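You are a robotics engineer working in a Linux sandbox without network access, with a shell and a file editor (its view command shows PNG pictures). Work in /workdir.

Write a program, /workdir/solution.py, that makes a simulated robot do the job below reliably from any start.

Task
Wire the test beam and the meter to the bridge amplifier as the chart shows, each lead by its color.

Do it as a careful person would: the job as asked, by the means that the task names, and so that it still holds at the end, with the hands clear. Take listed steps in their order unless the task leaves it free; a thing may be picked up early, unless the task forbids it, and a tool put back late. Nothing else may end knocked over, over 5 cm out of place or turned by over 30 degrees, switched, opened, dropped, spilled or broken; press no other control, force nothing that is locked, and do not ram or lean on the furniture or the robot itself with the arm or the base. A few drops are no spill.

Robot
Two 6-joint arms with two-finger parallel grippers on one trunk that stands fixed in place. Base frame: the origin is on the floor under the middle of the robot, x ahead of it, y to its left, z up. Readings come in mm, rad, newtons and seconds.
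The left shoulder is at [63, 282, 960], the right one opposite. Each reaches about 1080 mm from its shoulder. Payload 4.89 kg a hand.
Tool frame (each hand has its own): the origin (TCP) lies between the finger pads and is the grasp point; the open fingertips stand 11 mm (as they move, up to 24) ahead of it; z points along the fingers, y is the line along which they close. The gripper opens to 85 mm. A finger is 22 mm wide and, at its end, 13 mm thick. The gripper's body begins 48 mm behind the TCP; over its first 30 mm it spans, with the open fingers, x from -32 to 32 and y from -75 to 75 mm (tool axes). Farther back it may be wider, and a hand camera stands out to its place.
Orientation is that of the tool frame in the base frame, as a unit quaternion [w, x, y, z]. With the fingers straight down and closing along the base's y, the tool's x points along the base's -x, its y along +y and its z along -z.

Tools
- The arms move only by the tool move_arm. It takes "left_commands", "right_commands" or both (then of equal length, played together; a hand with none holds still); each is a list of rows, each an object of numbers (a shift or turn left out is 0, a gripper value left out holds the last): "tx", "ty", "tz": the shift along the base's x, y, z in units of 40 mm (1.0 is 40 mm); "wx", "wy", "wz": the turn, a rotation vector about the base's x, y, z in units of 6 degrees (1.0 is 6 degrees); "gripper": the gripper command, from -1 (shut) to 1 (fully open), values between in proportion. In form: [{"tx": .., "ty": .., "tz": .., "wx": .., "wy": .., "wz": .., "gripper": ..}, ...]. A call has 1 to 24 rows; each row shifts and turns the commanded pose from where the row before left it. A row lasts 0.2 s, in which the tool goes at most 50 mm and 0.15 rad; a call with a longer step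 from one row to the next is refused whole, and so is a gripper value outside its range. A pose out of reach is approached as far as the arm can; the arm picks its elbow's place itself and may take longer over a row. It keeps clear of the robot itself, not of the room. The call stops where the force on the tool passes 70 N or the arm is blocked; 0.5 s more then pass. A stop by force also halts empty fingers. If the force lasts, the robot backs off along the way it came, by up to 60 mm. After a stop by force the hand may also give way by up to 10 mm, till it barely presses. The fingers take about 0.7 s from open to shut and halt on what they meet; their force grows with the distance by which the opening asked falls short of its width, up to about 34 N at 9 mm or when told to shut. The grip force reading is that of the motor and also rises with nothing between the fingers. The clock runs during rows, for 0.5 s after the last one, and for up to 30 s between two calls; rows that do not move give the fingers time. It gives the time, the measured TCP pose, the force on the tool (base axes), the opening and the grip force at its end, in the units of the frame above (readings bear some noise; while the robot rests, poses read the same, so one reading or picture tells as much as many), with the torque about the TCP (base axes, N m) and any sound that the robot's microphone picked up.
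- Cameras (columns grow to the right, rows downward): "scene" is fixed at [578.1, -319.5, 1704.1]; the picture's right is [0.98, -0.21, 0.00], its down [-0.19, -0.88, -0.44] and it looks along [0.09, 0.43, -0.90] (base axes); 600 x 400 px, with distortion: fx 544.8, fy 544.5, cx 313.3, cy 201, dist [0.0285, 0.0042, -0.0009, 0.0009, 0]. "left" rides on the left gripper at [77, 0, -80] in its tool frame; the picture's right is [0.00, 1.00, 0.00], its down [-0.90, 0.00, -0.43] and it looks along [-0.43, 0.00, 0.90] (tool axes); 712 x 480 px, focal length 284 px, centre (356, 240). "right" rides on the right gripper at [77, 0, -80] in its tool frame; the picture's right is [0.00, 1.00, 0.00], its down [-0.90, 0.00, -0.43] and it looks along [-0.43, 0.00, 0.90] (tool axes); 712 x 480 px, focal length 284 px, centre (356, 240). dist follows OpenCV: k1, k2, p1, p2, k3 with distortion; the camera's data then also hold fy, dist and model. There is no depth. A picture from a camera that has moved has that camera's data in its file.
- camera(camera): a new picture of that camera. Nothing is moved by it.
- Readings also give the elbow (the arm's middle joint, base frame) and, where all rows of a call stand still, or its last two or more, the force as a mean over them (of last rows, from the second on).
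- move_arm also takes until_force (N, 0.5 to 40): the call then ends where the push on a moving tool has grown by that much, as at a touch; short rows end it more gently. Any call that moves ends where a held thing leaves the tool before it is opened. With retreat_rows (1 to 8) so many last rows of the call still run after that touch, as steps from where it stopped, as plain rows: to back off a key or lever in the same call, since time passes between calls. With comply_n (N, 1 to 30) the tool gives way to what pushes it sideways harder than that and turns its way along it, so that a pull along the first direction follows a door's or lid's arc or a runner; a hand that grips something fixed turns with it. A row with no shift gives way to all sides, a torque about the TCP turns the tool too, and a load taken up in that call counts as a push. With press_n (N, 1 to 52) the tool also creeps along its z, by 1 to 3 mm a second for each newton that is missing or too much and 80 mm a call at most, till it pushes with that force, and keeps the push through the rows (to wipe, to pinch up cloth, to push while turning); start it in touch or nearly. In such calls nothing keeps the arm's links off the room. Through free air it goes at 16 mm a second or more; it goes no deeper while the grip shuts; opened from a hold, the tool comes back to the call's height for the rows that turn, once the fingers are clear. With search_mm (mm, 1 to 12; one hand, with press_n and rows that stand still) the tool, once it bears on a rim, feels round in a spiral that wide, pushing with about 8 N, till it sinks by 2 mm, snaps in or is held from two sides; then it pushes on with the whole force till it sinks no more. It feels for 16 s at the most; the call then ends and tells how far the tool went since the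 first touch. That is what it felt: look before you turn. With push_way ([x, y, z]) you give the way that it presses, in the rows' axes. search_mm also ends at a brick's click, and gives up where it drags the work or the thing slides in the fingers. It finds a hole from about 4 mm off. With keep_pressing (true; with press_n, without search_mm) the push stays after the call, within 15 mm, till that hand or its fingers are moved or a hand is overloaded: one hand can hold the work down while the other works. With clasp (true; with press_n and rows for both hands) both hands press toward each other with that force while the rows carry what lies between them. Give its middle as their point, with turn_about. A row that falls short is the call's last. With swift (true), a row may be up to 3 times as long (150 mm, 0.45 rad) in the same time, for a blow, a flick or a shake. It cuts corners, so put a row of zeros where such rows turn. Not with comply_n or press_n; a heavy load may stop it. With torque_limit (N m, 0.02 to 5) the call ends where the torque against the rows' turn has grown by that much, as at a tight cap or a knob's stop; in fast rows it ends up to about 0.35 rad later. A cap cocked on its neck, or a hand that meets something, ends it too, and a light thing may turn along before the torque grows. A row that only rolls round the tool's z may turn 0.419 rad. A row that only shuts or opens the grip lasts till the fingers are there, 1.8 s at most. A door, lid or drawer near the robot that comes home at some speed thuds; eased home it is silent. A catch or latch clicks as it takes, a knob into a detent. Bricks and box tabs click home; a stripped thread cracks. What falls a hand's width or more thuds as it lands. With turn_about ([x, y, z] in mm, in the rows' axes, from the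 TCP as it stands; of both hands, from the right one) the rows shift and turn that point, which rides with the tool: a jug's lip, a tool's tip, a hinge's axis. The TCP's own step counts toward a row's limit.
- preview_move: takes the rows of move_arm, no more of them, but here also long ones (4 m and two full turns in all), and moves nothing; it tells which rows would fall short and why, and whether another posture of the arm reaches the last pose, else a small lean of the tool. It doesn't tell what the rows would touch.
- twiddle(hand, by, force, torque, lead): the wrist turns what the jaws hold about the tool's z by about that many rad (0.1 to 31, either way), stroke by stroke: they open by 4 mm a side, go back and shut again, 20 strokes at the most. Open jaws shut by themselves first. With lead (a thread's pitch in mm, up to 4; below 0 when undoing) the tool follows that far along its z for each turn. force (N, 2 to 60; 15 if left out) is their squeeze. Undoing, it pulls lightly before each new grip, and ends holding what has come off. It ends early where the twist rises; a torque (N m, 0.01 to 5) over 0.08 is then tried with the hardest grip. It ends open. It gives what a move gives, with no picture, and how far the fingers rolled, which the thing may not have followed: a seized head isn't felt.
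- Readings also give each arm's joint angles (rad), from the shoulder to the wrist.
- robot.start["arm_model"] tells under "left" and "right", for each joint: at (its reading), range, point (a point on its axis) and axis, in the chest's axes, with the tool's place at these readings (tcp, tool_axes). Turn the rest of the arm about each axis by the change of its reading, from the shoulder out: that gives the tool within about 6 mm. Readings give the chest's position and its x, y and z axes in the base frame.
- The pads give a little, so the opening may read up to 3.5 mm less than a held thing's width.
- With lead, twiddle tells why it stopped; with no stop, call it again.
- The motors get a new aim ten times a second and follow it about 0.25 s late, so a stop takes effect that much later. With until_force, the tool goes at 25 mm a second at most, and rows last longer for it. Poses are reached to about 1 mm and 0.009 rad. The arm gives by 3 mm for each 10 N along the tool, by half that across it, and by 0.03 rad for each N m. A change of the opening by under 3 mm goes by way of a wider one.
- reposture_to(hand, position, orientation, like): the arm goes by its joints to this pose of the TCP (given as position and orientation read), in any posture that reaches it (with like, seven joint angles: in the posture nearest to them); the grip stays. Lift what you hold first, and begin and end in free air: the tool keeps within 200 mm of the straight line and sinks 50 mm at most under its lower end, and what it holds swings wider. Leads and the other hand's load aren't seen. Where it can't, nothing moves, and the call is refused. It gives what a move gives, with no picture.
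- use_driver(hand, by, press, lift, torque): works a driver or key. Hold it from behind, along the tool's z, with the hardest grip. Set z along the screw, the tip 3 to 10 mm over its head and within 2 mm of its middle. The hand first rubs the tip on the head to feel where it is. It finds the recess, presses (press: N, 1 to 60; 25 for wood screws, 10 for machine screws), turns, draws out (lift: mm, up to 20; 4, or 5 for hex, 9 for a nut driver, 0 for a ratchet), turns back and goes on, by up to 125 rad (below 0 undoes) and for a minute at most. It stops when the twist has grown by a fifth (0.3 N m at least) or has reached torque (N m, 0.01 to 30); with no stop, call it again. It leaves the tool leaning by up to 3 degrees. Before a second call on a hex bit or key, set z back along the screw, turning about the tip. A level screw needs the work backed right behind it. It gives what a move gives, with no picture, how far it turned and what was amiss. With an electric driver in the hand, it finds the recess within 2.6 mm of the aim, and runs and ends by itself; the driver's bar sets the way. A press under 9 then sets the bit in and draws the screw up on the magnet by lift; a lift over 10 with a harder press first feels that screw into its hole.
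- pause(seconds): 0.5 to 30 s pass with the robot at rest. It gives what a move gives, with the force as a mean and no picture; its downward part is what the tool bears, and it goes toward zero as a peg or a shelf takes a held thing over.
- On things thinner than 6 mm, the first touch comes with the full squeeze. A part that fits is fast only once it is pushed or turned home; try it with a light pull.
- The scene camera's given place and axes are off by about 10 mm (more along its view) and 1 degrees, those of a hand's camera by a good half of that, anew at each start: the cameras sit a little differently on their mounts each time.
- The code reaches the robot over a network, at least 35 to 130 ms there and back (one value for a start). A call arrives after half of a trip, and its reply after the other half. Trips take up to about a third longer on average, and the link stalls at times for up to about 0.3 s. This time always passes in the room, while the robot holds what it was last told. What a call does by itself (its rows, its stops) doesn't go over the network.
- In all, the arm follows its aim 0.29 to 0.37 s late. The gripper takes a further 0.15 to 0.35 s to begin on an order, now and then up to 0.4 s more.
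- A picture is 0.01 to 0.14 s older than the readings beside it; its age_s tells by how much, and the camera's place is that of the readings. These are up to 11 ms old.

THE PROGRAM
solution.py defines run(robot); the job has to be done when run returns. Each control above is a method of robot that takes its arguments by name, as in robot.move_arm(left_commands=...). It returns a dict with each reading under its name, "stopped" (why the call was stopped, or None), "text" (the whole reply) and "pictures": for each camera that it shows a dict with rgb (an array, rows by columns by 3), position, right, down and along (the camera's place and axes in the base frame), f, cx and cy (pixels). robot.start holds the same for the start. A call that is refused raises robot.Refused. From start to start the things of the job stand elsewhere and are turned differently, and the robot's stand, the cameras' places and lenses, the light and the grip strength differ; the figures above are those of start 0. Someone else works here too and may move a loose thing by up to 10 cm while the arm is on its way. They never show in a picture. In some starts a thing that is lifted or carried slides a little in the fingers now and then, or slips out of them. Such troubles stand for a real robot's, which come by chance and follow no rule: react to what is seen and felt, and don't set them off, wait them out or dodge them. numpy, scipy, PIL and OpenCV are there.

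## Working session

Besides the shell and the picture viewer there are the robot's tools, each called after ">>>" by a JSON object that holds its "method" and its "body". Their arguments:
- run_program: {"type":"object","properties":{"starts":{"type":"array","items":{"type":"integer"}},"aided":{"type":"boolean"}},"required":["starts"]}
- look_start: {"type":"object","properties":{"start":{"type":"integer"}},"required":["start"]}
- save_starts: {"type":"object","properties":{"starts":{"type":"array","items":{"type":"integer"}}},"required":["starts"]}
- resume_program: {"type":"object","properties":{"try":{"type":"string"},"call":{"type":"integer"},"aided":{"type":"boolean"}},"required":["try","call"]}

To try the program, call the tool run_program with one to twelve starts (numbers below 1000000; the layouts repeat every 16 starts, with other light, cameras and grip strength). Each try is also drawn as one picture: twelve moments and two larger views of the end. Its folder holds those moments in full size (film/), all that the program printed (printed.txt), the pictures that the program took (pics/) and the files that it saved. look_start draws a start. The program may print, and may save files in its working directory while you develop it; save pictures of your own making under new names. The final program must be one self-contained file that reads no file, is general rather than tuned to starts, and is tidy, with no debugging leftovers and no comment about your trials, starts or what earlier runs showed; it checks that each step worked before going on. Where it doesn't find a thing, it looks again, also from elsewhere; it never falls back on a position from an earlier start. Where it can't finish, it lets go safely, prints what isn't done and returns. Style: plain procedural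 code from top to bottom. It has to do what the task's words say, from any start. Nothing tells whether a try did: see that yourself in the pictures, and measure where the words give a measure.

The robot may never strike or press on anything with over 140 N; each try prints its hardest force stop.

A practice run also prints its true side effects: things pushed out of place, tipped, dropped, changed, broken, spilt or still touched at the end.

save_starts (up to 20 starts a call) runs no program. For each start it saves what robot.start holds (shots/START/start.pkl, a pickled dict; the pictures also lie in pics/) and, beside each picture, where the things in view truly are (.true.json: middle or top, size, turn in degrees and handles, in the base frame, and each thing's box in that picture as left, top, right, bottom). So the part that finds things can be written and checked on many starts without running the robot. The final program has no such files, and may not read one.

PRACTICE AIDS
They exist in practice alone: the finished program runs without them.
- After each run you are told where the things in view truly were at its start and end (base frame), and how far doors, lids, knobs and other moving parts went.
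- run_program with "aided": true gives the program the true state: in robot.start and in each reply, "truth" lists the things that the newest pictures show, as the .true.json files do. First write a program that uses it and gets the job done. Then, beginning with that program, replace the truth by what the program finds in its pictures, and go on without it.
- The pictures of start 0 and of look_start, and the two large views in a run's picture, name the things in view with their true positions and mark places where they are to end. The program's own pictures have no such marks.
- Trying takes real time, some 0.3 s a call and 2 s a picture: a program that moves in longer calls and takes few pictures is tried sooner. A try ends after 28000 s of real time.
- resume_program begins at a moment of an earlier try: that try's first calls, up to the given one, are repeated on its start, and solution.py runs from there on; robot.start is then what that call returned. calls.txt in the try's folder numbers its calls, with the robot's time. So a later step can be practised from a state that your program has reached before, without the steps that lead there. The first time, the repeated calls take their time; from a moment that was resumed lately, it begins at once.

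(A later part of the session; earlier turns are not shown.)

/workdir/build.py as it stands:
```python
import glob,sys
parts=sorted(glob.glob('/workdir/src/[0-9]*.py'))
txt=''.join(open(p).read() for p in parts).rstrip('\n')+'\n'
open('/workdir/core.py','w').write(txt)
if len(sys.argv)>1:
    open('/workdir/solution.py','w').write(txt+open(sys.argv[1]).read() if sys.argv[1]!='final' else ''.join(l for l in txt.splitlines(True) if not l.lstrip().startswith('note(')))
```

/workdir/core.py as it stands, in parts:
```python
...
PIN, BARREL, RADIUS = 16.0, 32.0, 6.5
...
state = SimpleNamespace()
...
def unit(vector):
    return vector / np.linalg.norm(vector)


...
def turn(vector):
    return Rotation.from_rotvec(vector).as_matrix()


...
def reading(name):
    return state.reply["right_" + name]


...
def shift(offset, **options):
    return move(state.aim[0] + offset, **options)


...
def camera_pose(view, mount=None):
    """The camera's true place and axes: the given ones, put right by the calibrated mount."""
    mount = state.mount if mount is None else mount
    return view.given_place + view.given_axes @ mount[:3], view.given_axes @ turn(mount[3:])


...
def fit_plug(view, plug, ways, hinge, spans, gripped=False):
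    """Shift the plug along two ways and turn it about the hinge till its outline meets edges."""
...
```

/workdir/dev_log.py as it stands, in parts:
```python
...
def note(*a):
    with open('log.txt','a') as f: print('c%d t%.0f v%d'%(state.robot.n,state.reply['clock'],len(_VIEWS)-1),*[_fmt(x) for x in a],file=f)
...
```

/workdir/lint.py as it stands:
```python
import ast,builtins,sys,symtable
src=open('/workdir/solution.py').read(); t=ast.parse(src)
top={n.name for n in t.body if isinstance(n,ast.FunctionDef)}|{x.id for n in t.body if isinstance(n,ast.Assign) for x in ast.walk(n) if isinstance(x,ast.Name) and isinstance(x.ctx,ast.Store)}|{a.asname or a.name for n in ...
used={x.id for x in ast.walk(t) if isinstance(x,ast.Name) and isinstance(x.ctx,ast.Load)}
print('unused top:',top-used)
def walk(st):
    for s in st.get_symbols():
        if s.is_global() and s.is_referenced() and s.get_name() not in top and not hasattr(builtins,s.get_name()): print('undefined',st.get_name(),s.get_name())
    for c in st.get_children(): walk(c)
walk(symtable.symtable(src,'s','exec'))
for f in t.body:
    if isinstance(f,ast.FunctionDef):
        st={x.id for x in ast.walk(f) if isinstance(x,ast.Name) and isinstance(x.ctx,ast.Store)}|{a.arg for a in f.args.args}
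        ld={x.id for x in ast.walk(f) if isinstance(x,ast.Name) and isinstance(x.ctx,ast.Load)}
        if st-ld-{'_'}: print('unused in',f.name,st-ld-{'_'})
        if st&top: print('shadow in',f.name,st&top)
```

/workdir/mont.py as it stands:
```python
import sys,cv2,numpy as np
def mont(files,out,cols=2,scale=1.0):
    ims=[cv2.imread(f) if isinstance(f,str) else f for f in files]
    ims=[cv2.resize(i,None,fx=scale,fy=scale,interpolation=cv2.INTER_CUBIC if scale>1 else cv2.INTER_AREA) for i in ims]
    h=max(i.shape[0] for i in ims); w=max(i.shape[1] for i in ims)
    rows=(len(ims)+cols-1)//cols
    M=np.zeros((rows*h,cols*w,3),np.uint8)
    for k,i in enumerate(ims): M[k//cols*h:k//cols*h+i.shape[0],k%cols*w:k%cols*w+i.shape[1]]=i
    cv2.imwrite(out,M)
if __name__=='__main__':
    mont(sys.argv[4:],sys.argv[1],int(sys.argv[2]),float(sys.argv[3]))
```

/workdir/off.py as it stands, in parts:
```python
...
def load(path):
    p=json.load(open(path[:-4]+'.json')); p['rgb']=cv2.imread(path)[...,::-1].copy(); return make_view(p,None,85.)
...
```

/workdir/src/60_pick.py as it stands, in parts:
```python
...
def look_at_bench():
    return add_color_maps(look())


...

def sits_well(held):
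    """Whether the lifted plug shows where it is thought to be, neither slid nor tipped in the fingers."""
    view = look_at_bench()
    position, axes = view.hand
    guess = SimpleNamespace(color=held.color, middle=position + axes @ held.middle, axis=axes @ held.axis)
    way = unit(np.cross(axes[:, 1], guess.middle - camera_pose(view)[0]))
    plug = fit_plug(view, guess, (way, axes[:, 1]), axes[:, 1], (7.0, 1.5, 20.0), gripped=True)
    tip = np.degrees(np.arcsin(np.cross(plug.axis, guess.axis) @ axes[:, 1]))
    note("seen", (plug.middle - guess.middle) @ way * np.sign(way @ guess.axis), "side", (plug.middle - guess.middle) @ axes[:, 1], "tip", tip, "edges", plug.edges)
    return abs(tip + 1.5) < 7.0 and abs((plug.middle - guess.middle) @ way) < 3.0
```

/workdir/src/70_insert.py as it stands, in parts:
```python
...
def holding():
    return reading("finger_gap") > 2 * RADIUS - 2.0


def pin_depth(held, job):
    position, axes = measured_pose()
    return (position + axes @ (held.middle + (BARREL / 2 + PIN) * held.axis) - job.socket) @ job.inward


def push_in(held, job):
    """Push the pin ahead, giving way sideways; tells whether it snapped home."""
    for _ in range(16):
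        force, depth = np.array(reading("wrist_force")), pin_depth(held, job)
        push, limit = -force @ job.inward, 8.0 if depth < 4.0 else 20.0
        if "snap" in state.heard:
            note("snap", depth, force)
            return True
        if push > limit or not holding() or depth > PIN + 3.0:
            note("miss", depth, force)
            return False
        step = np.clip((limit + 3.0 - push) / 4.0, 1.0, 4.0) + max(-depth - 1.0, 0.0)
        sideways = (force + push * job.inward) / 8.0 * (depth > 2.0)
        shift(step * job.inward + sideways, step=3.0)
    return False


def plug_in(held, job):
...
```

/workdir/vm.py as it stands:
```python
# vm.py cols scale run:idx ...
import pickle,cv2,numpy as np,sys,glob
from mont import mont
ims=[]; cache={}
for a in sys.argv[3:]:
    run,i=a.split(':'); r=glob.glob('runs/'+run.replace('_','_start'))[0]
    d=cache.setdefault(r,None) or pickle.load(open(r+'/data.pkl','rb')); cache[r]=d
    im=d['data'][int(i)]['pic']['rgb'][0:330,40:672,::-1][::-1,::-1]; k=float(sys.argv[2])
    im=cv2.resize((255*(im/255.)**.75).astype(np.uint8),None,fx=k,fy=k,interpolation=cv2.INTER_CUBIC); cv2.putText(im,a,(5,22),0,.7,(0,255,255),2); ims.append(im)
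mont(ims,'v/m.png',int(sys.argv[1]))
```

View /workdir/v/m.png

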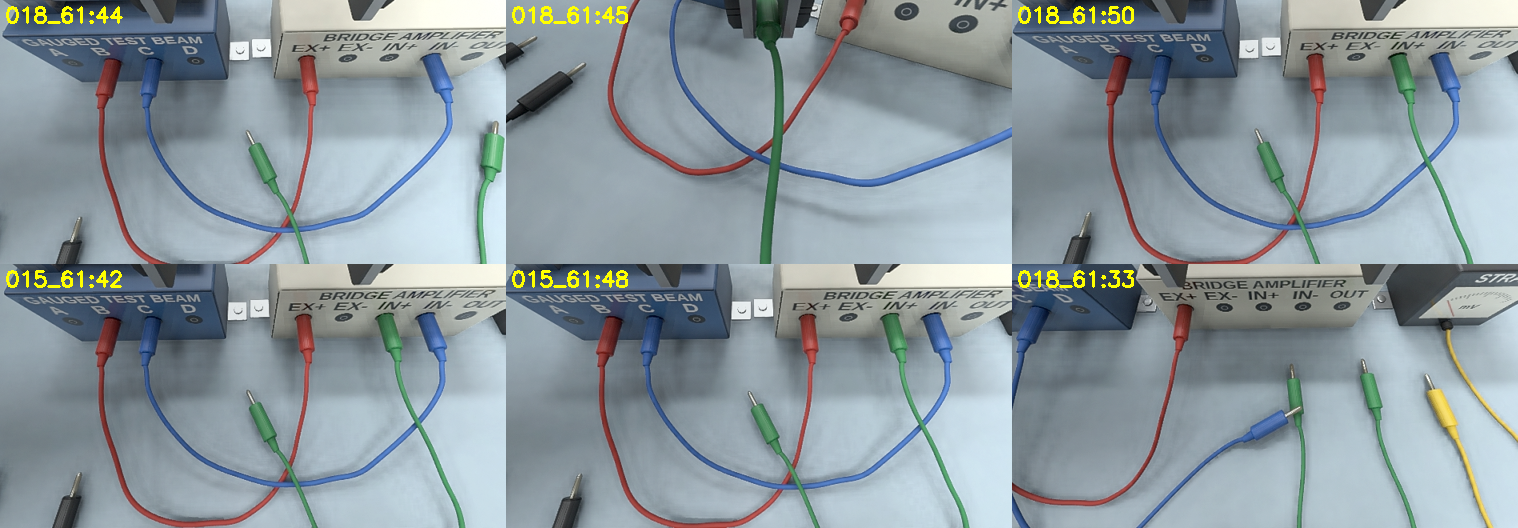

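```bash
cd /workdir && python3 - <<'E'
s=open('src/60_pick.py').read()
i=s.index('def sits_well(held):')
s=s[:i]+'''def check_grip(held):
    """Put the lifted plug's pose right by a picture; tells whether it sits well enough to be plugged in.

    A cable that runs over something raises the plug's tail off the bench, and the grip keeps it so.
    """
    view = look_at_bench()
    position, axes = view.hand
    guess = SimpleNamespace(color=held.color, middle=position + axes @ held.middle, axis=axes @ held.axis)
    way = unit(np.cross(guess.middle - camera_pose(view)[0], axes[:, 1]))
    plug = fit_plug(view, guess, (way, axes[:, 1]), axes[:, 1], (7.0, 1.5, 20.0), gripped=True)
    risen = (plug.middle - guess.middle) @ way
    nose_up = np.degrees(np.arcsin(np.cross(plug.axis, guess.axis) @ axes[:, 1]))
    tail_up = np.clip(3.0 * risen - 0.65 * nose_up - 2.0, 0.0, 12.0)
    note("seen", risen, "side", (plug.middle - guess.middle) @ axes[:, 1], "tip", nose_up, "edges", plug.edges, "tail", tail_up)
    axis = turn((0.0, np.radians(tail_up), 0.0)) @ held.axis
    held.middle, held.axis = held.middle + BARREL / 2 * (held.axis - axis), axis
    return abs(nose_up + tail_up + 1.5) < 7.0 and abs(risen - 0.2 * tail_up) < 3.0
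'''
open('src/60_pick.py','w').write(s)
s=open('src/90_job.py').read(); assert s.count('sits_well')==1
open('src/90_job.py','w').write(s.replace('sits_well','check_grip'))
E
cat > fault3.py <<'E'

_plug_in=plug_in; _tried=set()
def plug_in(held,job):
    key=(job.color,job.panel)
    if key in _tried: return _plug_in(held,job)
    _tried.add(key); note("FAULT skip",job.color,job.panel)
    return False
E
cat dev_log.py fault3.py > dev_fault3.py && python3 build.py dev_fault3.py && python3 lint.py && python3 -c "import solution"
```

```text
unused top: set()
undefined run _Proxy
```

>>> {"method": "run_program", "body": {"starts": [52,61,46,55,58,49], "aided": true}}

```text
start 52: the program ran to its end; ended at 1197 s after 639 calls; force stops 0; side effects: none; picture: runs/019_start52/film.png
truly, at the start (base frame, mm): red lead middle [601.0, -261.0, 744.0]; red plug middle [573.0, -148.0, 746.0], turned -3.0 degrees; red plug middle [644.0, -153.0, 746.0], turned -4.0 degrees; black lead middle [540.0, -262.0, 742.0]; black plug middle [462.0, -176.0, 746.0], turned 24.0 degrees; black plug middle [527.0, -147.0, 746.0], turned 24.0 degrees; green lead middle [850.0, -210.0, 743.0]; green plug middle [807.0, -102.0, 746.0], turned 4.0 degrees; green plug middle [878.0, -97.0, 746.0], turned 4.0 degrees; blue lead middle [695.0, -233.0, 743.0]; blue plug middle [684.0, -117.0, 746.0], turned -13.0 degrees; blue plug middle [754.0, -133.0, 746.0], turned -13.0 degrees; yellow lead middle [981.0, -166.0, 743.0]; yellow plug middle [947.0, -103.0, 746.0], turned -8.0 degrees; wiring chart middle [728.0, 241.0, 873.0], turned -3.0 degrees
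truly, at the end (base frame, mm): red lead middle [654.0, -155.0, 761.0]; red plug middle [567.0, -53.0, 785.0], turned 0.0 degrees; red plug middle [736.0, -53.0, 785.0], turned 0.0 degrees; black lead middle [651.0, -144.0, 771.0]; black plug middle [531.0, -54.0, 785.0], turned 0.0 degrees; black plug middle [772.0, -55.0, 785.0], turned 0.0 degrees; green lead middle [717.0, -156.0, 763.0]; green plug middle [639.0, -55.0, 785.0], turned 0.0 degrees; green plug middle [808.0, -53.0, 785.0], turned -1.0 degrees; blue lead middle [725.0, -143.0, 766.0]; blue plug middle [603.0, -53.0, 785.0], turned 0.0 degrees; blue plug middle [844.0, -53.0, 785.0], turned 0.0 degrees; yellow lead middle [943.0, -143.0, 752.0]; yellow plug middle [880.0, -54.0, 785.0], turned -1.0 degrees
All leads are wired as the chart shows.

start 61: the program ran to its end; ended at 1250 s after 641 calls; force stops 0; side effects: none; picture: runs/019_start61/film.png
truly, at the start (base frame, mm): red lead middle [619.0, -261.0, 743.0]; red plug middle [550.0, -167.0, 746.0], turned 18.0 degrees; red plug middle [618.0, -144.0, 746.0], turned 18.0 degrees; black lead middle [455.0, -297.0, 742.0]; black plug middle [427.0, -184.0, 746.0], turned -3.0 degrees; black plug middle [497.0, -189.0, 746.0], turned -3.0 degrees; green lead middle [828.0, -219.0, 743.0]; green plug middle [786.0, -111.0, 746.0], turned 3.0 degrees; green plug middle [857.0, -107.0, 746.0], turned 3.0 degrees; blue lead middle [705.0, -208.0, 743.0]; blue plug middle [670.0, -97.0, 746.0], turned -1.0 degrees; blue plug middle [742.0, -98.0, 746.0], turned -1.0 degrees; yellow lead middle [959.0, -171.0, 743.0]; yellow plug middle [917.0, -123.0, 746.0], turned 8.0 degrees; wiring chart middle [659.0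, 202.0, 873.0], turned -1.0 degrees
truly, at the end (base frame, mm): red lead middle [601.0, -155.0, 761.0]; red plug middle [517.0, -54.0, 785.0], turned 0.0 degrees; red plug middle [686.0, -53.0, 785.0], turned 0.0 degrees; black lead middle [604.0, -143.0, 772.0]; black plug middle [481.0, -53.0, 785.0], turned 0.0 degrees; black plug middle [722.0, -53.0, 785.0], turned 0.0 degrees; green lead middle [668.0, -155.0, 763.0]; green plug middle [589.0, -53.0, 785.0], turned 0.0 degrees; green plug middle [758.0, -53.0, 785.0], turned 0.0 degrees; blue lead middle [671.0, -144.0, 766.0]; blue plug middle [553.0, -55.0, 785.0], turned 0.0 degrees; blue plug middle [794.0, -53.0, 785.0], turned 0.0 degrees; yellow lead middle [891.0, -143.0, 752.0]; yellow plug middle [830.0, -54.0, 785.0], turned 0.0 degrees
All leads are wired as the chart shows.

start 46: the program ran to its end; ended at 1427 s after 720 calls; force stops 0; side effects: none; picture: runs/019_start46/film.png
truly, at the start (base frame, mm): red lead middle [707.0, -234.0, 738.0]; red plug middle [677.0, -122.0, 746.0], turned -3.0 degrees; red plug middle [748.0, -126.0, 746.0], turned -3.0 degrees; black lead middle [571.0, -196.0, 742.0]; black plug middle [555.0, -81.0, 746.0], turned -9.0 degrees; black plug middle [626.0, -93.0, 747.0], turned -10.0 degrees; green lead middle [863.0, -117.0, 743.0]; green plug middle [824.0, -7.0, 746.0], turned 2.0 degrees; green plug middle [895.0, -5.0, 746.0], turned 2.0 degrees; blue lead middle [658.0, -109.0, 743.0]; blue plug middle [688.0, 4.0, 746.0], turned -33.0 degrees; blue plug middle [748.0, -35.0, 746.0], turned -33.0 degrees; yellow lead middle [979.0, -63.0, 743.0]; yellow plug middle [940.0, 7.0, 746.0], turned -1.0 degrees;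 wiring chart middle [816.0, 292.0, 873.0], turned 8.0 degrees
truly, at the end (base frame, mm): red lead middle [650.0, -55.0, 762.0]; red plug middle [567.0, 46.0, 785.0], turned 0.0 degrees; red plug middle [736.0, 46.0, 785.0], turned 0.0 degrees; black lead middle [651.0, -42.0, 762.0]; black plug middle [531.0, 46.0, 785.0], turned 1.0 degrees; black plug middle [772.0, 45.0, 785.0], turned 0.0 degrees; green lead middle [720.0, -56.0, 761.0]; green plug middle [639.0, 46.0, 785.0], turned 0.0 degrees; green plug middle [808.0, 47.0, 785.0], turned 0.0 degrees; blue lead middle [726.0, -42.0, 769.0]; blue plug middle [603.0, 46.0, 785.0], turned 0.0 degrees; blue plug middle [844.0, 47.0, 785.0], turned 0.0 degrees; yellow lead middle [946.0, -42.0, 753.0]; yellow plug middle [880.0, 47.0, 785.0], turned -1.0 degrees
All leads are wired as the chart shows.

start 55: the program ran to its end; ended at 1342 s after 694 calls; force stops 0; side effects: none; picture: runs/019_start55/film.png
truly, at the start (base frame, mm): red lead middle [596.0, -324.0, 739.0]; red plug middle [558.0, -215.0, 746.0], turned 2.0 degrees; red plug middle [629.0, -213.0, 747.0], turned 1.0 degrees; black lead middle [494.0, -309.0, 741.0]; black plug middle [438.0, -207.0, 746.0], turned 11.0 degrees; black plug middle [506.0, -193.0, 746.0], turned 11.0 degrees; green lead middle [761.0, -252.0, 743.0]; green plug middle [710.0, -148.0, 746.0], turned 8.0 degrees; green plug middle [781.0, -138.0, 746.0], turned 8.0 degrees; blue lead middle [629.0, -234.0, 743.0]; blue plug middle [597.0, -124.0, 746.0], turned -19.0 degrees; blue plug middle [665.0, -147.0, 746.0], turned -19.0 degrees; yellow lead middle [911.0, -174.0, 743.0]; yellow plug middle [879.0, -130.0, 746.0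], turned 1.0 degrees; wiring chart middle [645.0, 268.0, 873.0], turned 0.0 degrees
truly, at the end (base frame, mm): red lead middle [550.0, -147.0, 779.0]; red plug middle [636.0, -53.0, 785.0], turned 0.0 degrees; red plug middle [467.0, -54.0, 785.0], turned 0.0 degrees; black lead middle [552.0, -144.0, 765.0]; black plug middle [431.0, -54.0, 785.0], turned 1.0 degrees; black plug middle [672.0, -55.0, 785.0], turned 0.0 degrees; green lead middle [621.0, -155.0, 761.0]; green plug middle [539.0, -53.0, 785.0], turned 0.0 degrees; green plug middle [708.0, -53.0, 785.0], turned 0.0 degrees; blue lead middle [620.0, -116.0, 787.0]; blue plug middle [744.0, -53.0, 785.0], turned -5.0 degrees; blue plug middle [503.0, -53.0, 785.0], turned 0.0 degrees; yellow lead middle [840.0, -143.0, 755.0]; yellow plug middle [780.0, -53.0, 785.0], turned 0.0 degrees
All leads are wired as the chart shows.

start 58: the program ran to its end; ended at 1204 s after 649 calls; force stops 0; side effects: none; picture: runs/019_start58/film.png
truly, at the start (base frame, mm): red lead middle [716.0, -263.0, 741.0]; red plug middle [655.0, -164.0, 746.0], turned 14.0 degrees; red plug middle [725.0, -147.0, 747.0], turned 14.0 degrees; black lead middle [547.0, -268.0, 740.0]; black plug middle [470.0, -181.0, 746.0], turned 23.0 degrees; black plug middle [535.0, -153.0, 746.0], turned 24.0 degrees; green lead middle [882.0, -178.0, 743.0]; green plug middle [833.0, -73.0, 746.0], turned 7.0 degrees; green plug middle [904.0, -64.0, 746.0], turned 7.0 degrees; blue lead middle [720.0, -156.0, 743.0]; blue plug middle [679.0, -47.0, 746.0], turned 2.0 degrees; blue plug middle [751.0, -44.0, 746.0], turned 2.0 degrees; yellow lead middle [996.0, -123.0, 743.0]; yellow plug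 middle [969.0, -71.0, 746.0], turned -6.0 degrees; wiring chart middle [752.0, 263.0, 873.0], turned -12.0 degrees
truly, at the end (base frame, mm): red lead middle [650.0, -105.0, 760.0]; red plug middle [567.0, -4.0, 785.0], turned 0.0 degrees; red plug middle [736.0, -3.0, 785.0], turned 0.0 degrees; black lead middle [652.0, -94.0, 770.0]; black plug middle [531.0, -3.0, 785.0], turned 1.0 degrees; black plug middle [772.0, -3.0, 785.0], turned 0.0 degrees; green lead middle [718.0, -105.0, 764.0]; green plug middle [639.0, -3.0, 785.0], turned 0.0 degrees; green plug middle [808.0, -3.0, 785.0], turned 0.0 degrees; blue lead middle [726.0, -94.0, 766.0]; blue plug middle [603.0, -4.0, 785.0], turned 0.0 degrees; blue plug middle [844.0, -3.0, 785.0], turned 0.0 degrees; yellow lead middle [940.0, -92.0, 752.0]; yellow plug middle [880.0, -3.0, 785.0], turned 0.0 degrees
All leads are wired as the chart shows.

start 49: the program ran to its end; ended at 1155 s after 619 calls; force stops 0; side effects: none; picture: runs/019_start49/film.png
truly, at the start (base frame, mm): red lead middle [555.0, -129.0, 744.0]; red plug middle [558.0, -13.0, 746.0], turned -19.0 degrees; red plug middle [625.0, -36.0, 746.0], turned -19.0 degrees; black lead middle [477.0, -106.0, 743.0]; black plug middle [392.0, -28.0, 746.0], turned 30.0 degrees; black plug middle [453.0, 9.0, 746.0], turned 27.0 degrees; green lead middle [788.0, -92.0, 743.0]; green plug middle [735.0, 11.0, 746.0], turned 9.0 degrees; green plug middle [805.0, 23.0, 746.0], turned 9.0 degrees; blue lead middle [612.0, -83.0, 743.0]; blue plug middle [609.0, 34.0, 746.0], turned -18.0 degrees; blue plug middle [678.0, 12.0, 746.0], turned -18.0 degrees; yellow lead middle [885.0, -30.0, 743.0];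 yellow plug middle [842.0, 10.0, 746.0], turned -8.0 degrees; wiring chart middle [650.0, 340.0, 873.0], turned 10.0 degrees
truly, at the end (base frame, mm): red lead middle [544.0, -5.0, 762.0]; red plug middle [467.0, 97.0, 785.0], turned 0.0 degrees; red plug middle [636.0, 96.0, 785.0], turned 0.0 degrees; black lead middle [552.0, 5.0, 770.0]; black plug middle [431.0, 97.0, 785.0], turned 0.0 degrees; black plug middle [672.0, 96.0, 785.0], turned 0.0 degrees; green lead middle [618.0, -5.0, 762.0]; green plug middle [539.0, 96.0, 785.0], turned 0.0 degrees; green plug middle [708.0, 97.0, 785.0], turned 0.0 degrees; blue lead middle [621.0, 8.0, 762.0]; blue plug middle [503.0, 96.0, 785.0], turned 0.0 degrees; blue plug middle [744.0, 97.0, 785.0], turned 0.0 degrees; yellow lead middle [838.0, 7.0, 754.0]; yellow plug middle [780.0, 97.0, 785.0], turned 0.0 degrees; wiring chart middle [650.0, 340.0, 873.0], turned 10.0 degrees
All leads are wired as the chart shows.
```

```bash
cd /workdir && python3 build.py final; python3 - <<'E'
import pickle,numpy as np,glob
for run in sorted(glob.glob('runs/019_start*')):
    d=pickle.load(open(run+'/data.pkl','rb')); L={r[0]:r for r in d['log']}
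    lines=[l.split() for l in open(run+'/log.txt')]
    print(run,'misses',sum(w[3]=='miss' for w in lines if len(w)>3),'tails',[w[12] for w in lines if len(w)>12 and w[3]=='seen' and float(w[12])>1.5])
    if run[-2:] not in('52','55'): continue
    for k,w in enumerate(lines):
        if len(w)>3 and w[3]=='snap':
            n=int(w[0][1:]); end=L[n][2][1]; out=lines[k+2]
            fin=[t for t in d['data'][-1]['truth'] if t['name']==out[4]+' plug']; t=min(fin,key=lambda t:abs(t['centre'][0]-L[n][2][0]))
            print('  ',out[4],out[5][:4],t['centre'][1],' '.join('%.1f:%.0f'%(float(w[4])+L[i][2][1]-end,-L[i][3][1]) for i in range(n-6,n+3) if i in L))
E
python3 vm.py 2 1.0 019_55:-1 019_52:-1
```

```text
runs/019_start46 misses 1 tails ['3.42', '7.48']
runs/019_start49 misses 2 tails []
runs/019_start52 misses 2 tails []
   red ampl -53.0 0.5:3 2.2:4 3.5:3 6.0:3 9.2:5 11.1:11 15.4:10 15.3:5 15.3:-0
   red beam -53.0 1.4:-0 3.6:2 5.1:3 9.8:4 12.0:8 14.8:9 17.1:13 17.0:7 17.0:1
   blue ampl -53.0 0.9:3 3.2:1 5.1:4 8.8:4 10.6:9 14.1:9 16.0:13 16.0:8 16.0:0
   blue beam -53.0 -6.0:-0 1.6:-1 4.1:2 8.6:3 11.0:8 12.2:13 16.3:9 16.2:2 17.3:-0
   green beam -55.0 -6.0:-0 0.9:0 3.0:2 4.5:3 9.0:3 11.1:8 14.8:9 14.8:5 14.8:0
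   green ampl -53.0 0.9:3 1.2:6 4.2:4 8.5:2 10.6:8 11.9:12 15.5:11 15.4:5 15.5:0
   black ampl -55.0 -0.2:6 0.8:5 3.0:4 5.0:4 8.3:4 10.3:10 13.8:9 13.8:4 13.8:-0
   black beam -54.0 -6.2:-0 1.5:1 4.0:1 6.8:3 10.0:5 12.0:10 15.1:9 15.1:2 16.5:-1
   yellow ampl -54.0 -6.4:-1 1.4:1 3.0:2 5.8:5 9.6:4 11.6:10 15.4:9 15.4:5 15.4:1
runs/019_start55 misses 0 tails ['1.81', '12.0']
   green beam -53.0 -7.1:0 1.5:1 3.9:2 7.2:2 9.9:6 11.9:12 15.9:10 15.8:1 16.5:-0
   black ampl -55.0 -3.9:1 1.2:0 3.0:1 5.0:3 9.1:3 11.1:9 14.7:9 14.7:6 14.6:-0
   black beam -54.0 1.0:5 1.5:6 2.0:8 4.8:3 8.9:4 11.1:9 15.3:9 15.3:2 15.3:1
   green ampl -53.0 1.6:-1 3.4:1 5.3:5 9.3:5 11.0:9 14.2:9 15.9:11 15.9:8 15.9:1
   red ampl -53.0 -4.2:0 1.4:0 3.9:2 5.7:6 9.4:4 11.5:9 15.7:10 15.7:3 15.7:-0
   red beam -54.0 -6.4:0 0.7:4 3.1:2 4.8:5 8.5:7 10.4:11 14.3:10 14.2:5 14.2:0
   blue beam -53.0 -4.9:0 1.0:0 3.1:2 4.6:5 8.8:7 10.7:10 15.0:7 15.0:5 15.0:-1
   blue ampl -53.0 0.8:1 3.2:3 4.8:3 8.5:3 10.8:9 13.5:8 15.9:14 15.8:7 15.8:-1
   yellow ampl -53.0 -3.4:-0 1.1:3 4.0:3 7.9:2 10.2:7 11.8:11 15.5:10 15.4:4 15.4:1
runs/019_start58 misses 4 tails []
runs/019_start61 misses 1 tails []
```

View /workdir/v/m.png

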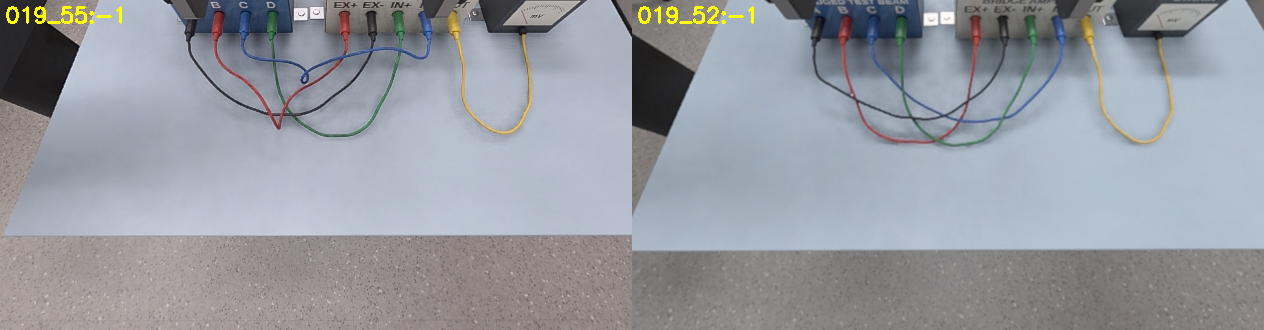

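```bash
cd /workdir && python3 - <<'E'
s=open('src/70_insert.py').read()
i=s.index('def push_in('); j=s.index('def plug_in(')
s=s[:i]+'''def push_in(held, job):
    """Push the pin ahead as far as it goes, giving way sideways; tells whether it snapped in on the way."""
    snapped = False
    for _ in range(16):
        force, depth = np.array(reading("wrist_force")), pin_depth(held, job)
        push, limit = -force @ job.inward, 14.0 if snapped else 8.0 if depth < 4.0 else 20.0
        if push > limit or not holding() or depth > PIN + 3.0:
            break
        step = np.clip((limit + 3.0 - push) / 4.0, 1.0, 4.0) + max(-depth - 1.0, 0.0)
        sideways = (force + push * job.inward) / 8.0 * (depth > 2.0)
        shift(step * job.inward + sideways, step=3.0)
        snapped = snapped or "snap" in state.heard
    note("snap" if snapped else "miss", depth, force)
    return snapped


'''+s[j:]
open('src/70_insert.py','w').write(s)
E
python3 build.py final && python3 lint.py && python3 build.py dev_log.py && python3 -c "import solution"
```

```text
unused top: {'run'}
```

>>> {"method": "run_program", "body": {"starts": [83,84,85,86,87,88,89,90,91,92,93,94]}}

```text
start 83: the program ran to its end; ended at 706 s after 397 calls; force stops 0; side effects: none; picture: runs/020_start83/film.png
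truly, at the start (base frame, mm): red lead middle [466.0, -216.0, 743.0]; red plug middle [440.0, -102.0, 746.0], turned -5.0 degrees; red plug middle [511.0, -109.0, 746.0], turned -5.0 degrees; black lead middle [314.0, -247.0, 743.0]; black plug middle [305.0, -131.0, 746.0], turned -14.0 degrees; black plug middle [375.0, -148.0, 746.0], turned -14.0 degrees; green lead middle [711.0, -199.0, 743.0]; green plug middle [681.0, -87.0, 746.0], turned -3.0 degrees; green plug middle [753.0, -90.0, 746.0], turned -3.0 degrees; blue lead middle [600.0, -262.0, 742.0]; blue plug middle [580.0, -148.0, 746.0], turned -8.0 degrees; blue plug middle [651.0, -158.0, 746.0], turned -8.0 degrees; yellow lead middle [840.0, -161.0, 743.0]; yellow plug middle [821.0, -89.0, 746.0], turned -4.0 degrees; wiring chart middle [573.0, 206.0, 873.0], turned -6.0 degrees
truly, at the end (base frame, mm): red lead middle [490.0, -151.0, 766.0]; red plug middle [417.0, -53.0, 785.0], turned 0.0 degrees; red plug middle [586.0, -53.0, 785.0], turned 0.0 degrees; black lead middle [501.0, -143.0, 766.0]; black plug middle [381.0, -53.0, 785.0], turned 0.0 degrees; black plug middle [622.0, -53.0, 785.0], turned 0.0 degrees; green lead middle [573.0, -155.0, 762.0]; green plug middle [489.0, -53.0, 785.0], turned 0.0 degrees; green plug middle [658.0, -53.0, 785.0], turned 0.0 degrees; blue lead middle [573.0, -143.0, 764.0]; blue plug middle [453.0, -53.0, 785.0], turned 0.0 degrees; blue plug middle [694.0, -53.0, 785.0], turned 0.0 degrees; yellow lead middle [794.0, -142.0, 752.0]; yellow plug middle [730.0, -53.0, 785.0], turned 0.0 degrees; wiring chart middle [573.0, 206.0, 873.0], turned -6.0 degrees
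All leads are wired as the chart shows.

start 84: the program ran to its end; ended at 660 s after 393 calls; force stops 0; side effects: none; picture: runs/020_start84/film.png
truly, at the start (base frame, mm): red lead middle [601.0, -261.0, 744.0]; red plug middle [573.0, -148.0, 746.0], turned -3.0 degrees; red plug middle [644.0, -153.0, 746.0], turned -4.0 degrees; black lead middle [540.0, -262.0, 742.0]; black plug middle [462.0, -176.0, 746.0], turned 24.0 degrees; black plug middle [527.0, -147.0, 746.0], turned 24.0 degrees; green lead middle [850.0, -210.0, 743.0]; green plug middle [807.0, -102.0, 746.0], turned 4.0 degrees; green plug middle [878.0, -97.0, 746.0], turned 4.0 degrees; blue lead middle [695.0, -233.0, 743.0]; blue plug middle [684.0, -117.0, 746.0], turned -13.0 degrees; blue plug middle [754.0, -133.0, 746.0], turned -13.0 degrees; yellow lead middle [981.0, -166.0, 743.0]; yellow plug middle [947.0, -103.0, 746.0], turned -8.0 degrees; wiring chart middle [728.0, 241.0, 873.0], turned -3.0 degrees
truly, at the end (base frame, mm): red lead middle [652.0, -155.0, 761.0]; red plug middle [567.0, -53.0, 785.0], turned 0.0 degrees; red plug middle [736.0, -53.0, 785.0], turned 0.0 degrees; black lead middle [652.0, -144.0, 771.0]; black plug middle [531.0, -53.0, 785.0], turned 0.0 degrees; black plug middle [772.0, -53.0, 785.0], turned 0.0 degrees; green lead middle [722.0, -156.0, 765.0]; green plug middle [639.0, -53.0, 785.0], turned 0.0 degrees; green plug middle [808.0, -53.0, 785.0], turned 0.0 degrees; blue lead middle [724.0, -143.0, 767.0]; blue plug middle [603.0, -53.0, 785.0], turned 0.0 degrees; blue plug middle [844.0, -53.0, 785.0], turned 0.0 degrees; yellow lead middle [934.0, -142.0, 754.0]; yellow plug middle [880.0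, -53.0, 785.0], turned 0.0 degrees
All leads are wired as the chart shows.

start 85: the program ran to its end; ended at 628 s after 367 calls; force stops 0; side effects: none; picture: runs/020_start85/film.png
truly, at the start (base frame, mm): red lead middle [538.0, -101.0, 743.0]; red plug middle [531.0, 15.0, 746.0], turned -14.0 degrees; red plug middle [600.0, -3.0, 746.0], turned -14.0 degrees; black lead middle [379.0, -94.0, 743.0]; black plug middle [388.0, 21.0, 746.0], turned -23.0 degrees; black plug middle [454.0, -6.0, 746.0], turned -23.0 degrees; green lead middle [834.0, -77.0, 743.0]; green plug middle [765.0, 17.0, 746.0], turned 19.0 degrees; green plug middle [833.0, 39.0, 746.0], turned 19.0 degrees; blue lead middle [698.0, -62.0, 743.0]; blue plug middle [644.0, 41.0, 746.0], turned 10.0 degrees; blue plug middle [715.0, 53.0, 746.0], turned 10.0 degrees; yellow lead middle [930.0, -19.0, 743.0]; yellow plug middle [882.0, 39.0, 746.0], turned 0.0 degrees; wiring chart middle [660.0, 355.0, 873.0], turned 6.0 degrees
truly, at the end (base frame, mm): red lead middle [592.0, -1.0, 765.0]; red plug middle [517.0, 97.0, 785.0], turned 0.0 degrees; red plug middle [686.0, 97.0, 785.0], turned 0.0 degrees; black lead middle [601.0, 7.0, 766.0]; black plug middle [481.0, 97.0, 785.0], turned 0.0 degrees; black plug middle [722.0, 97.0, 785.0], turned 0.0 degrees; green lead middle [675.0, -5.0, 762.0]; green plug middle [589.0, 97.0, 785.0], turned 0.0 degrees; green plug middle [758.0, 97.0, 785.0], turned 0.0 degrees; blue lead middle [673.0, 7.0, 764.0]; blue plug middle [553.0, 97.0, 785.0], turned 0.0 degrees; blue plug middle [794.0, 97.0, 785.0], turned 0.0 degrees; yellow lead middle [885.0, 8.0, 754.0]; yellow plug middle [830.0, 97.0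, 785.0], turned 0.0 degrees; wiring chart middle [660.0, 355.0, 873.0], turned 6.0 degrees
All leads are wired as the chart shows.

start 86: the program ran to its end; ended at 837 s after 476 calls; force stops 0; side effects: none; picture: runs/020_start86/film.png
truly, at the start (base frame, mm): red lead middle [579.0, -250.0, 742.0]; red plug middle [521.0, -149.0, 746.0], turned 12.0 degrees; red plug middle [590.0, -135.0, 746.0], turned 13.0 degrees; black lead middle [345.0, -192.0, 743.0]; black plug middle [340.0, -76.0, 746.0], turned -16.0 degrees; black plug middle [409.0, -95.0, 746.0], turned -15.0 degrees; green lead middle [766.0, -180.0, 743.0]; green plug middle [676.0, -106.0, 746.0], turned 33.0 degrees; green plug middle [736.0, -68.0, 746.0], turned 33.0 degrees; blue lead middle [587.0, -181.0, 743.0]; blue plug middle [526.0, -82.0, 746.0], turned 13.0 degrees; blue plug middle [596.0, -65.0, 746.0], turned 13.0 degrees; yellow lead middle [865.0, -105.0, 743.0]; yellow plug middle [819.0, -42.0, 746.0], turned 2.0 degrees; wiring chart middle [561.0, 237.0, 873.0], turned -12.0 degrees
truly, at the end (base frame, mm): red lead middle [488.0, -100.0, 765.0]; red plug middle [417.0, -3.0, 785.0], turned 0.0 degrees; red plug middle [586.0, -3.0, 785.0], turned 0.0 degrees; black lead middle [501.0, -93.0, 765.0]; black plug middle [381.0, -3.0, 785.0], turned 0.0 degrees; black plug middle [622.0, -3.0, 785.0], turned 0.0 degrees; green lead middle [567.0, -102.0, 762.0]; green plug middle [489.0, -3.0, 785.0], turned 0.0 degrees; green plug middle [658.0, -3.0, 785.0], turned 0.0 degrees; blue lead middle [573.0, -92.0, 764.0]; blue plug middle [453.0, -3.0, 785.0], turned 0.0 degrees; blue plug middle [694.0, -3.0, 785.0], turned 0.0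 degrees; yellow lead middle [806.0, -91.0, 753.0]; yellow plug middle [730.0, -3.0, 785.0], turned 0.0 degrees; wiring chart middle [561.0, 237.0, 873.0], turned -12.0 degrees
All leads are wired as the chart shows.

start 87: the program ran to its end; ended at 820 s after 485 calls; force stops 0; side effects: none; picture: runs/020_start87/film.png
truly, at the start (base frame, mm): red lead middle [596.0, -324.0, 739.0]; red plug middle [558.0, -215.0, 746.0], turned 2.0 degrees; red plug middle [629.0, -213.0, 747.0], turned 1.0 degrees; black lead middle [494.0, -309.0, 741.0]; black plug middle [438.0, -207.0, 746.0], turned 11.0 degrees; black plug middle [506.0, -193.0, 746.0], turned 11.0 degrees; green lead middle [761.0, -252.0, 743.0]; green plug middle [710.0, -148.0, 746.0], turned 8.0 degrees; green plug middle [781.0, -138.0, 746.0], turned 8.0 degrees; blue lead middle [629.0, -234.0, 743.0]; blue plug middle [597.0, -124.0, 746.0], turned -19.0 degrees; blue plug middle [665.0, -147.0, 746.0], turned -19.0 degrees; yellow lead middle [911.0, -174.0, 743.0]; yellow plug middle [879.0, -130.0, 746.0], turned 1.0 degrees; wiring chart middle [645.0, 268.0, 873.0], turned 0.0 degrees
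truly, at the end (base frame, mm): red lead middle [553.0, -154.0, 763.0]; red plug middle [467.0, -53.0, 785.0], turned 0.0 degrees; red plug middle [636.0, -53.0, 785.0], turned 0.0 degrees; black lead middle [551.0, -143.0, 765.0]; black plug middle [431.0, -53.0, 785.0], turned 0.0 degrees; black plug middle [672.0, -53.0, 785.0], turned 0.0 degrees; green lead middle [617.0, -154.0, 761.0]; green plug middle [539.0, -53.0, 785.0], turned 0.0 degrees; green plug middle [708.0, -53.0, 785.0], turned 0.0 degrees; blue lead middle [626.0, -141.0, 773.0]; blue plug middle [503.0, -53.0, 785.0], turned 0.0 degrees; blue plug middle [744.0, -53.0, 785.0], turned 0.0 degrees; yellow lead middle [831.0, -141.0, 753.0]; yellow plug middle [780.0, -53.0, 785.0], turned 0.0 degrees
All leads are wired as the chart shows.

start 88: the program ran to its end; ended at 645 s after 371 calls; force stops 0; side effects: none; picture: runs/020_start88/film.png
truly, at the start (base frame, mm): red lead middle [617.0, -176.0, 743.0]; red plug middle [548.0, -83.0, 746.0], turned 18.0 degrees; red plug middle [616.0, -60.0, 746.0], turned 18.0 degrees; black lead middle [426.0, -225.0, 742.0]; black plug middle [419.0, -109.0, 746.0], turned -14.0 degrees; black plug middle [488.0, -127.0, 746.0], turned -14.0 degrees; green lead middle [825.0, -171.0, 743.0]; green plug middle [789.0, -60.0, 746.0], turned 0.0 degrees; green plug middle [861.0, -61.0, 746.0], turned 0.0 degrees; blue lead middle [729.0, -225.0, 742.0]; blue plug middle [680.0, -119.0, 746.0], turned 7.0 degrees; blue plug middle [750.0, -110.0, 746.0], turned 7.0 degrees; yellow lead middle [943.0, -127.0, 743.0]; yellow plug middle [896.0, -85.0, 746.0], turned -1.0 degrees; wiring chart middle [802.0, 259.0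, 873.0], turned 10.0 degrees
truly, at the end (base frame, mm): red lead middle [602.0, -105.0, 761.0]; red plug middle [517.0, -3.0, 785.0], turned 0.0 degrees; red plug middle [686.0, -3.0, 785.0], turned 0.0 degrees; black lead middle [602.0, -94.0, 770.0]; black plug middle [481.0, -3.0, 785.0], turned 0.0 degrees; black plug middle [722.0, -3.0, 785.0], turned 0.0 degrees; green lead middle [672.0, -105.0, 763.0]; green plug middle [589.0, -3.0, 785.0], turned 0.0 degrees; green plug middle [758.0, -3.0, 785.0], turned 0.0 degrees; blue lead middle [672.0, -94.0, 767.0]; blue plug middle [553.0, -3.0, 785.0], turned 0.0 degrees; blue plug middle [794.0, -3.0, 785.0], turned 0.0 degrees; yellow lead middle [884.0, -92.0, 755.0]; yellow plug middle [830.0, -3.0, 785.0], turned 0.0 degrees
All leads are wired as the chart shows.

start 89: the program ran to its end; ended at 737 s after 437 calls; force stops 0; side effects: none; picture: runs/020_start89/film.png
truly, at the start (base frame, mm): red lead middle [558.0, -93.0, 743.0]; red plug middle [589.0, 15.0, 746.0], turned -37.0 degrees; red plug middle [649.0, -17.0, 746.0], turned -31.0 degrees; black lead middle [464.0, -60.0, 743.0]; black plug middle [424.0, 48.0, 746.0], turned 4.0 degrees; black plug middle [494.0, 53.0, 746.0], turned 3.0 degrees; green lead middle [799.0, -76.0, 743.0]; green plug middle [826.0, 37.0, 746.0], turned -33.0 degrees; green plug middle [896.0, -6.0, 746.0], turned -36.0 degrees; blue lead middle [731.0, -137.0, 742.0]; blue plug middle [673.0, -25.0, 746.0], turned 11.0 degrees; blue plug middle [839.0, -56.0, 746.0], turned -56.0 degrees; yellow lead middle [987.0, -25.0, 743.0]; yellow plug middle [939.0, 24.0, 746.0], turned 1.0 degrees; wiring chart middle [767.0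, 377.0, 873.0], turned -2.0 degrees
truly, at the end (base frame, mm): red lead middle [638.0, 0.0, 766.0]; red plug middle [567.0, 97.0, 785.0], turned 0.0 degrees; red plug middle [736.0, 97.0, 785.0], turned 0.0 degrees; black lead middle [651.0, 7.0, 767.0]; black plug middle [531.0, 97.0, 785.0], turned 0.0 degrees; black plug middle [772.0, 97.0, 785.0], turned 0.0 degrees; green lead middle [722.0, -5.0, 763.0]; green plug middle [639.0, 97.0, 785.0], turned 0.0 degrees; green plug middle [808.0, 97.0, 785.0], turned 0.0 degrees; blue lead middle [722.0, 15.0, 766.0]; blue plug middle [603.0, 97.0, 785.0], turned 0.0 degrees; blue plug middle [844.0, 97.0, 785.0], turned 180.0 degrees; yellow lead middle [935.0, 8.0, 754.0]; yellow plug middle [880.0, 97.0, 785.0], turned 0.0 degrees
All leads are wired as the chart shows.

start 90: the program ran to its end; ended at 840 s after 481 calls; force stops 0; side effects: none; picture: runs/020_start90/film.png
truly, at the start (base frame, mm): red lead middle [716.0, -263.0, 741.0]; red plug middle [655.0, -164.0, 746.0], turned 14.0 degrees; red plug middle [725.0, -147.0, 747.0], turned 14.0 degrees; black lead middle [547.0, -268.0, 740.0]; black plug middle [470.0, -181.0, 746.0], turned 23.0 degrees; black plug middle [535.0, -153.0, 746.0], turned 24.0 degrees; green lead middle [882.0, -178.0, 743.0]; green plug middle [833.0, -73.0, 746.0], turned 7.0 degrees; green plug middle [904.0, -64.0, 746.0], turned 7.0 degrees; blue lead middle [720.0, -156.0, 743.0]; blue plug middle [679.0, -47.0, 746.0], turned 2.0 degrees; blue plug middle [751.0, -44.0, 746.0], turned 2.0 degrees; yellow lead middle [996.0, -123.0, 743.0]; yellow plug middle [969.0, -71.0, 746.0], turned -6.0 degrees; wiring chart middle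 [752.0, 263.0, 873.0], turned -12.0 degrees
truly, at the end (base frame, mm): red lead middle [652.0, -105.0, 761.0]; red plug middle [567.0, -3.0, 785.0], turned 0.0 degrees; red plug middle [736.0, -3.0, 785.0], turned 0.0 degrees; black lead middle [653.0, -94.0, 770.0]; black plug middle [531.0, -3.0, 785.0], turned 0.0 degrees; black plug middle [772.0, -3.0, 785.0], turned 0.0 degrees; green lead middle [722.0, -105.0, 763.0]; green plug middle [639.0, -3.0, 785.0], turned 0.0 degrees; green plug middle [808.0, -3.0, 785.0], turned 0.0 degrees; blue lead middle [722.0, -92.0, 764.0]; blue plug middle [603.0, -3.0, 785.0], turned 0.0 degrees; blue plug middle [844.0, -3.0, 785.0], turned 0.0 degrees; yellow lead middle [938.0, -92.0, 753.0]; yellow plug middle [880.0, -3.0, 785.0], turned 0.0 degrees
All leads are wired as the chart shows.

start 91: the program ran to its end; ended at 667 s after 390 calls; force stops 0; side effects: none; picture: runs/020_start91/film.png
truly, at the start (base frame, mm): red lead middle [590.0, -72.0, 743.0]; red plug middle [568.0, 43.0, 746.0], turned -3.0 degrees; red plug middle [638.0, 31.0, 746.0], turned -11.0 degrees; black lead middle [478.0, -68.0, 743.0]; black plug middle [458.0, 45.0, 746.0], turned -4.0 degrees; black plug middle [528.0, 39.0, 746.0], turned -10.0 degrees; green lead middle [736.0, -97.0, 743.0]; green plug middle [736.0, 19.0, 746.0], turned -18.0 degrees; green plug middle [804.0, -3.0, 746.0], turned -18.0 degrees; blue lead middle [640.0, -62.0, 743.0]; blue plug middle [604.0, 49.0, 746.0], turned 0.0 degrees; blue plug middle [676.0, 49.0, 746.0], turned 0.0 degrees; yellow lead middle [887.0, -28.0, 743.0]; yellow plug middle [842.0, 16.0, 746.0], turned -4.0 degrees; wiring chart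 middle [621.0, 335.0, 873.0], turned -1.0 degrees
truly, at the end (base frame, mm): red lead middle [550.0, -5.0, 760.0]; red plug middle [467.0, 97.0, 785.0], turned 0.0 degrees; red plug middle [636.0, 97.0, 785.0], turned 0.0 degrees; black lead middle [552.0, 6.0, 768.0]; black plug middle [431.0, 97.0, 785.0], turned 0.0 degrees; black plug middle [672.0, 97.0, 785.0], turned 0.0 degrees; green lead middle [622.0, -6.0, 765.0]; green plug middle [539.0, 97.0, 785.0], turned 0.0 degrees; green plug middle [708.0, 97.0, 785.0], turned 0.0 degrees; blue lead middle [623.0, 7.0, 767.0]; blue plug middle [503.0, 97.0, 785.0], turned 0.0 degrees; blue plug middle [744.0, 97.0, 785.0], turned 0.0 degrees; yellow lead middle [834.0, 8.0, 755.0]; yellow plug middle [780.0, 97.0, 785.0], turned 0.0 degrees; wiring chart middle [621.0, 335.0, 873.0], turned -1.0 degrees
All leads are wired as the chart shows.

start 92: the program ran to its end; ended at 1344 s after 794 calls; force stops 0; side effects: none; picture: runs/020_start92/film.png
truly, at the start (base frame, mm): red lead middle [612.0, -285.0, 742.0]; red plug middle [547.0, -188.0, 746.0], turned 16.0 degrees; red plug middle [615.0, -169.0, 746.0], turned 16.0 degrees; black lead middle [385.0, -174.0, 743.0]; black plug middle [416.0, -62.0, 746.0], turned -33.0 degrees; black plug middle [476.0, -101.0, 746.0], turned -33.0 degrees; green lead middle [730.0, -240.0, 747.0]; green plug middle [695.0, -117.0, 746.0], turned -6.0 degrees; green plug middle [825.0, -155.0, 747.0], turned 158.0 degrees; blue lead middle [782.0, -234.0, 743.0]; blue plug middle [733.0, -132.0, 746.0], turned 3.0 degrees; blue plug middle [800.0, -117.0, 747.0], turned 10.0 degrees; yellow lead middle [922.0, -178.0, 743.0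]; yellow plug middle [863.0, -135.0, 746.0], turned 0.0 degrees; wiring chart middle [667.0, 171.0, 873.0], turned -4.0 degrees
truly, at the end (base frame, mm): red lead middle [607.0, -155.0, 762.0]; red plug middle [517.0, -53.0, 785.0], turned 0.0 degrees; red plug middle [686.0, -53.0, 785.0], turned 0.0 degrees; black lead middle [617.0, -159.0, 757.0]; black plug middle [466.0, -93.0, 747.0], turned 51.0 degrees; black plug middle [722.0, -53.0, 785.0], turned 0.0 degrees; green lead middle [680.0, -151.0, 767.0]; green plug middle [589.0, -53.0, 785.0], turned 0.0 degrees; green plug middle [758.0, -53.0, 785.0], turned -179.0 degrees; blue lead middle [670.0, -145.0, 772.0]; blue plug middle [553.0, -53.0, 785.0], turned 0.0 degrees; blue plug middle [794.0, -53.0, 785.0], turned 0.0 degrees; yellow lead middle [885.0, -142.0, 755.0]; yellow plug middle [830.0, -53.0, 785.0], turned 0.0 degrees; wiring chart middle [667.0, 171.0, 873.0], turned -4.0 degrees
Not done: the black plug on the beam.

start 93: the program ran to its end; ended at 646 s after 380 calls; force stops 0; side effects: none; picture: runs/020_start93/film.png
truly, at the start (base frame, mm): red lead middle [619.0, -261.0, 743.0]; red plug middle [550.0, -167.0, 746.0], turned 18.0 degrees; red plug middle [618.0, -144.0, 746.0], turned 18.0 degrees; black lead middle [455.0, -297.0, 742.0]; black plug middle [427.0, -184.0, 746.0], turned -3.0 degrees; black plug middle [497.0, -189.0, 746.0], turned -3.0 degrees; green lead middle [828.0, -219.0, 743.0]; green plug middle [786.0, -111.0, 746.0], turned 3.0 degrees; green plug middle [857.0, -107.0, 746.0], turned 3.0 degrees; blue lead middle [705.0, -208.0, 743.0]; blue plug middle [670.0, -97.0, 746.0], turned -1.0 degrees; blue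 plug middle [742.0, -98.0, 746.0], turned -1.0 degrees; yellow lead middle [959.0, -171.0, 743.0]; yellow plug middle [917.0, -123.0, 746.0], turned 8.0 degrees; wiring chart middle [659.0, 202.0, 873.0], turned -1.0 degrees
truly, at the end (base frame, mm): red lead middle [602.0, -155.0, 761.0]; red plug middle [517.0, -53.0, 785.0], turned 0.0 degrees; red plug middle [686.0, -53.0, 785.0], turned 0.0 degrees; black lead middle [602.0, -144.0, 771.0]; black plug middle [481.0, -53.0, 785.0], turned 0.0 degrees; black plug middle [722.0, -53.0, 785.0], turned 0.0 degrees; green lead middle [672.0, -156.0, 764.0]; green plug middle [589.0, -53.0, 785.0], turned 0.0 degrees; green plug middle [758.0, -53.0, 785.0], turned 0.0 degrees; blue lead middle [672.0, -144.0, 767.0]; blue plug middle [553.0, -53.0, 785.0], turned 0.0 degrees; blue plug middle [794.0, -53.0, 785.0], turned 0.0 degrees; yellow lead middle [881.0, -142.0, 754.0]; yellow plug middle [830.0, -53.0, 785.0], turned 0.0 degrees
All leads are wired as the chart shows.

start 94: the program ran to its end; ended at 1015 s after 555 calls; force stops 0; side effects: none; picture: runs/020_start94/film.png
truly, at the start (base frame, mm): red lead middle [707.0, -234.0, 738.0]; red plug middle [677.0, -122.0, 746.0], turned -3.0 degrees; red plug middle [748.0, -126.0, 746.0], turned -3.0 degrees; black lead middle [571.0, -196.0, 742.0]; black plug middle [555.0, -81.0, 746.0], turned -9.0 degrees; black plug middle [626.0, -93.0, 747.0], turned -10.0 degrees; green lead middle [863.0, -117.0, 743.0]; green plug middle [824.0, -7.0, 746.0], turned 2.0 degrees; green plug middle [895.0, -5.0, 746.0], turned 2.0 degrees; blue lead middle [658.0, -109.0, 743.0]; blue plug middle [688.0, 4.0, 746.0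], turned -33.0 degrees; blue plug middle [748.0, -35.0, 746.0], turned -33.0 degrees; yellow lead middle [979.0, -63.0, 743.0]; yellow plug middle [940.0, 7.0, 746.0], turned -1.0 degrees; wiring chart middle [816.0, 292.0, 873.0], turned 8.0 degrees
truly, at the end (base frame, mm): red lead middle [649.0, -56.0, 761.0]; red plug middle [567.0, 47.0, 785.0], turned 0.0 degrees; red plug middle [736.0, 47.0, 785.0], turned -1.0 degrees; black lead middle [653.0, -42.0, 767.0]; black plug middle [531.0, 47.0, 785.0], turned 0.0 degrees; black plug middle [772.0, 47.0, 785.0], turned 0.0 degrees; green lead middle [724.0, -55.0, 762.0]; green plug middle [639.0, 47.0, 785.0], turned 0.0 degrees; green plug middle [808.0, 47.0, 785.0], turned 0.0 degrees; blue lead middle [721.0, -43.0, 771.0]; blue plug middle [603.0, 47.0, 785.0], turned 0.0 degrees; blue plug middle [844.0, 47.0, 785.0], turned 0.0 degrees; yellow lead middle [945.0, -42.0, 752.0]; yellow plug middle [880.0, 47.0, 785.0], turned 0.0 degrees
All leads are wired as the chart shows.
```

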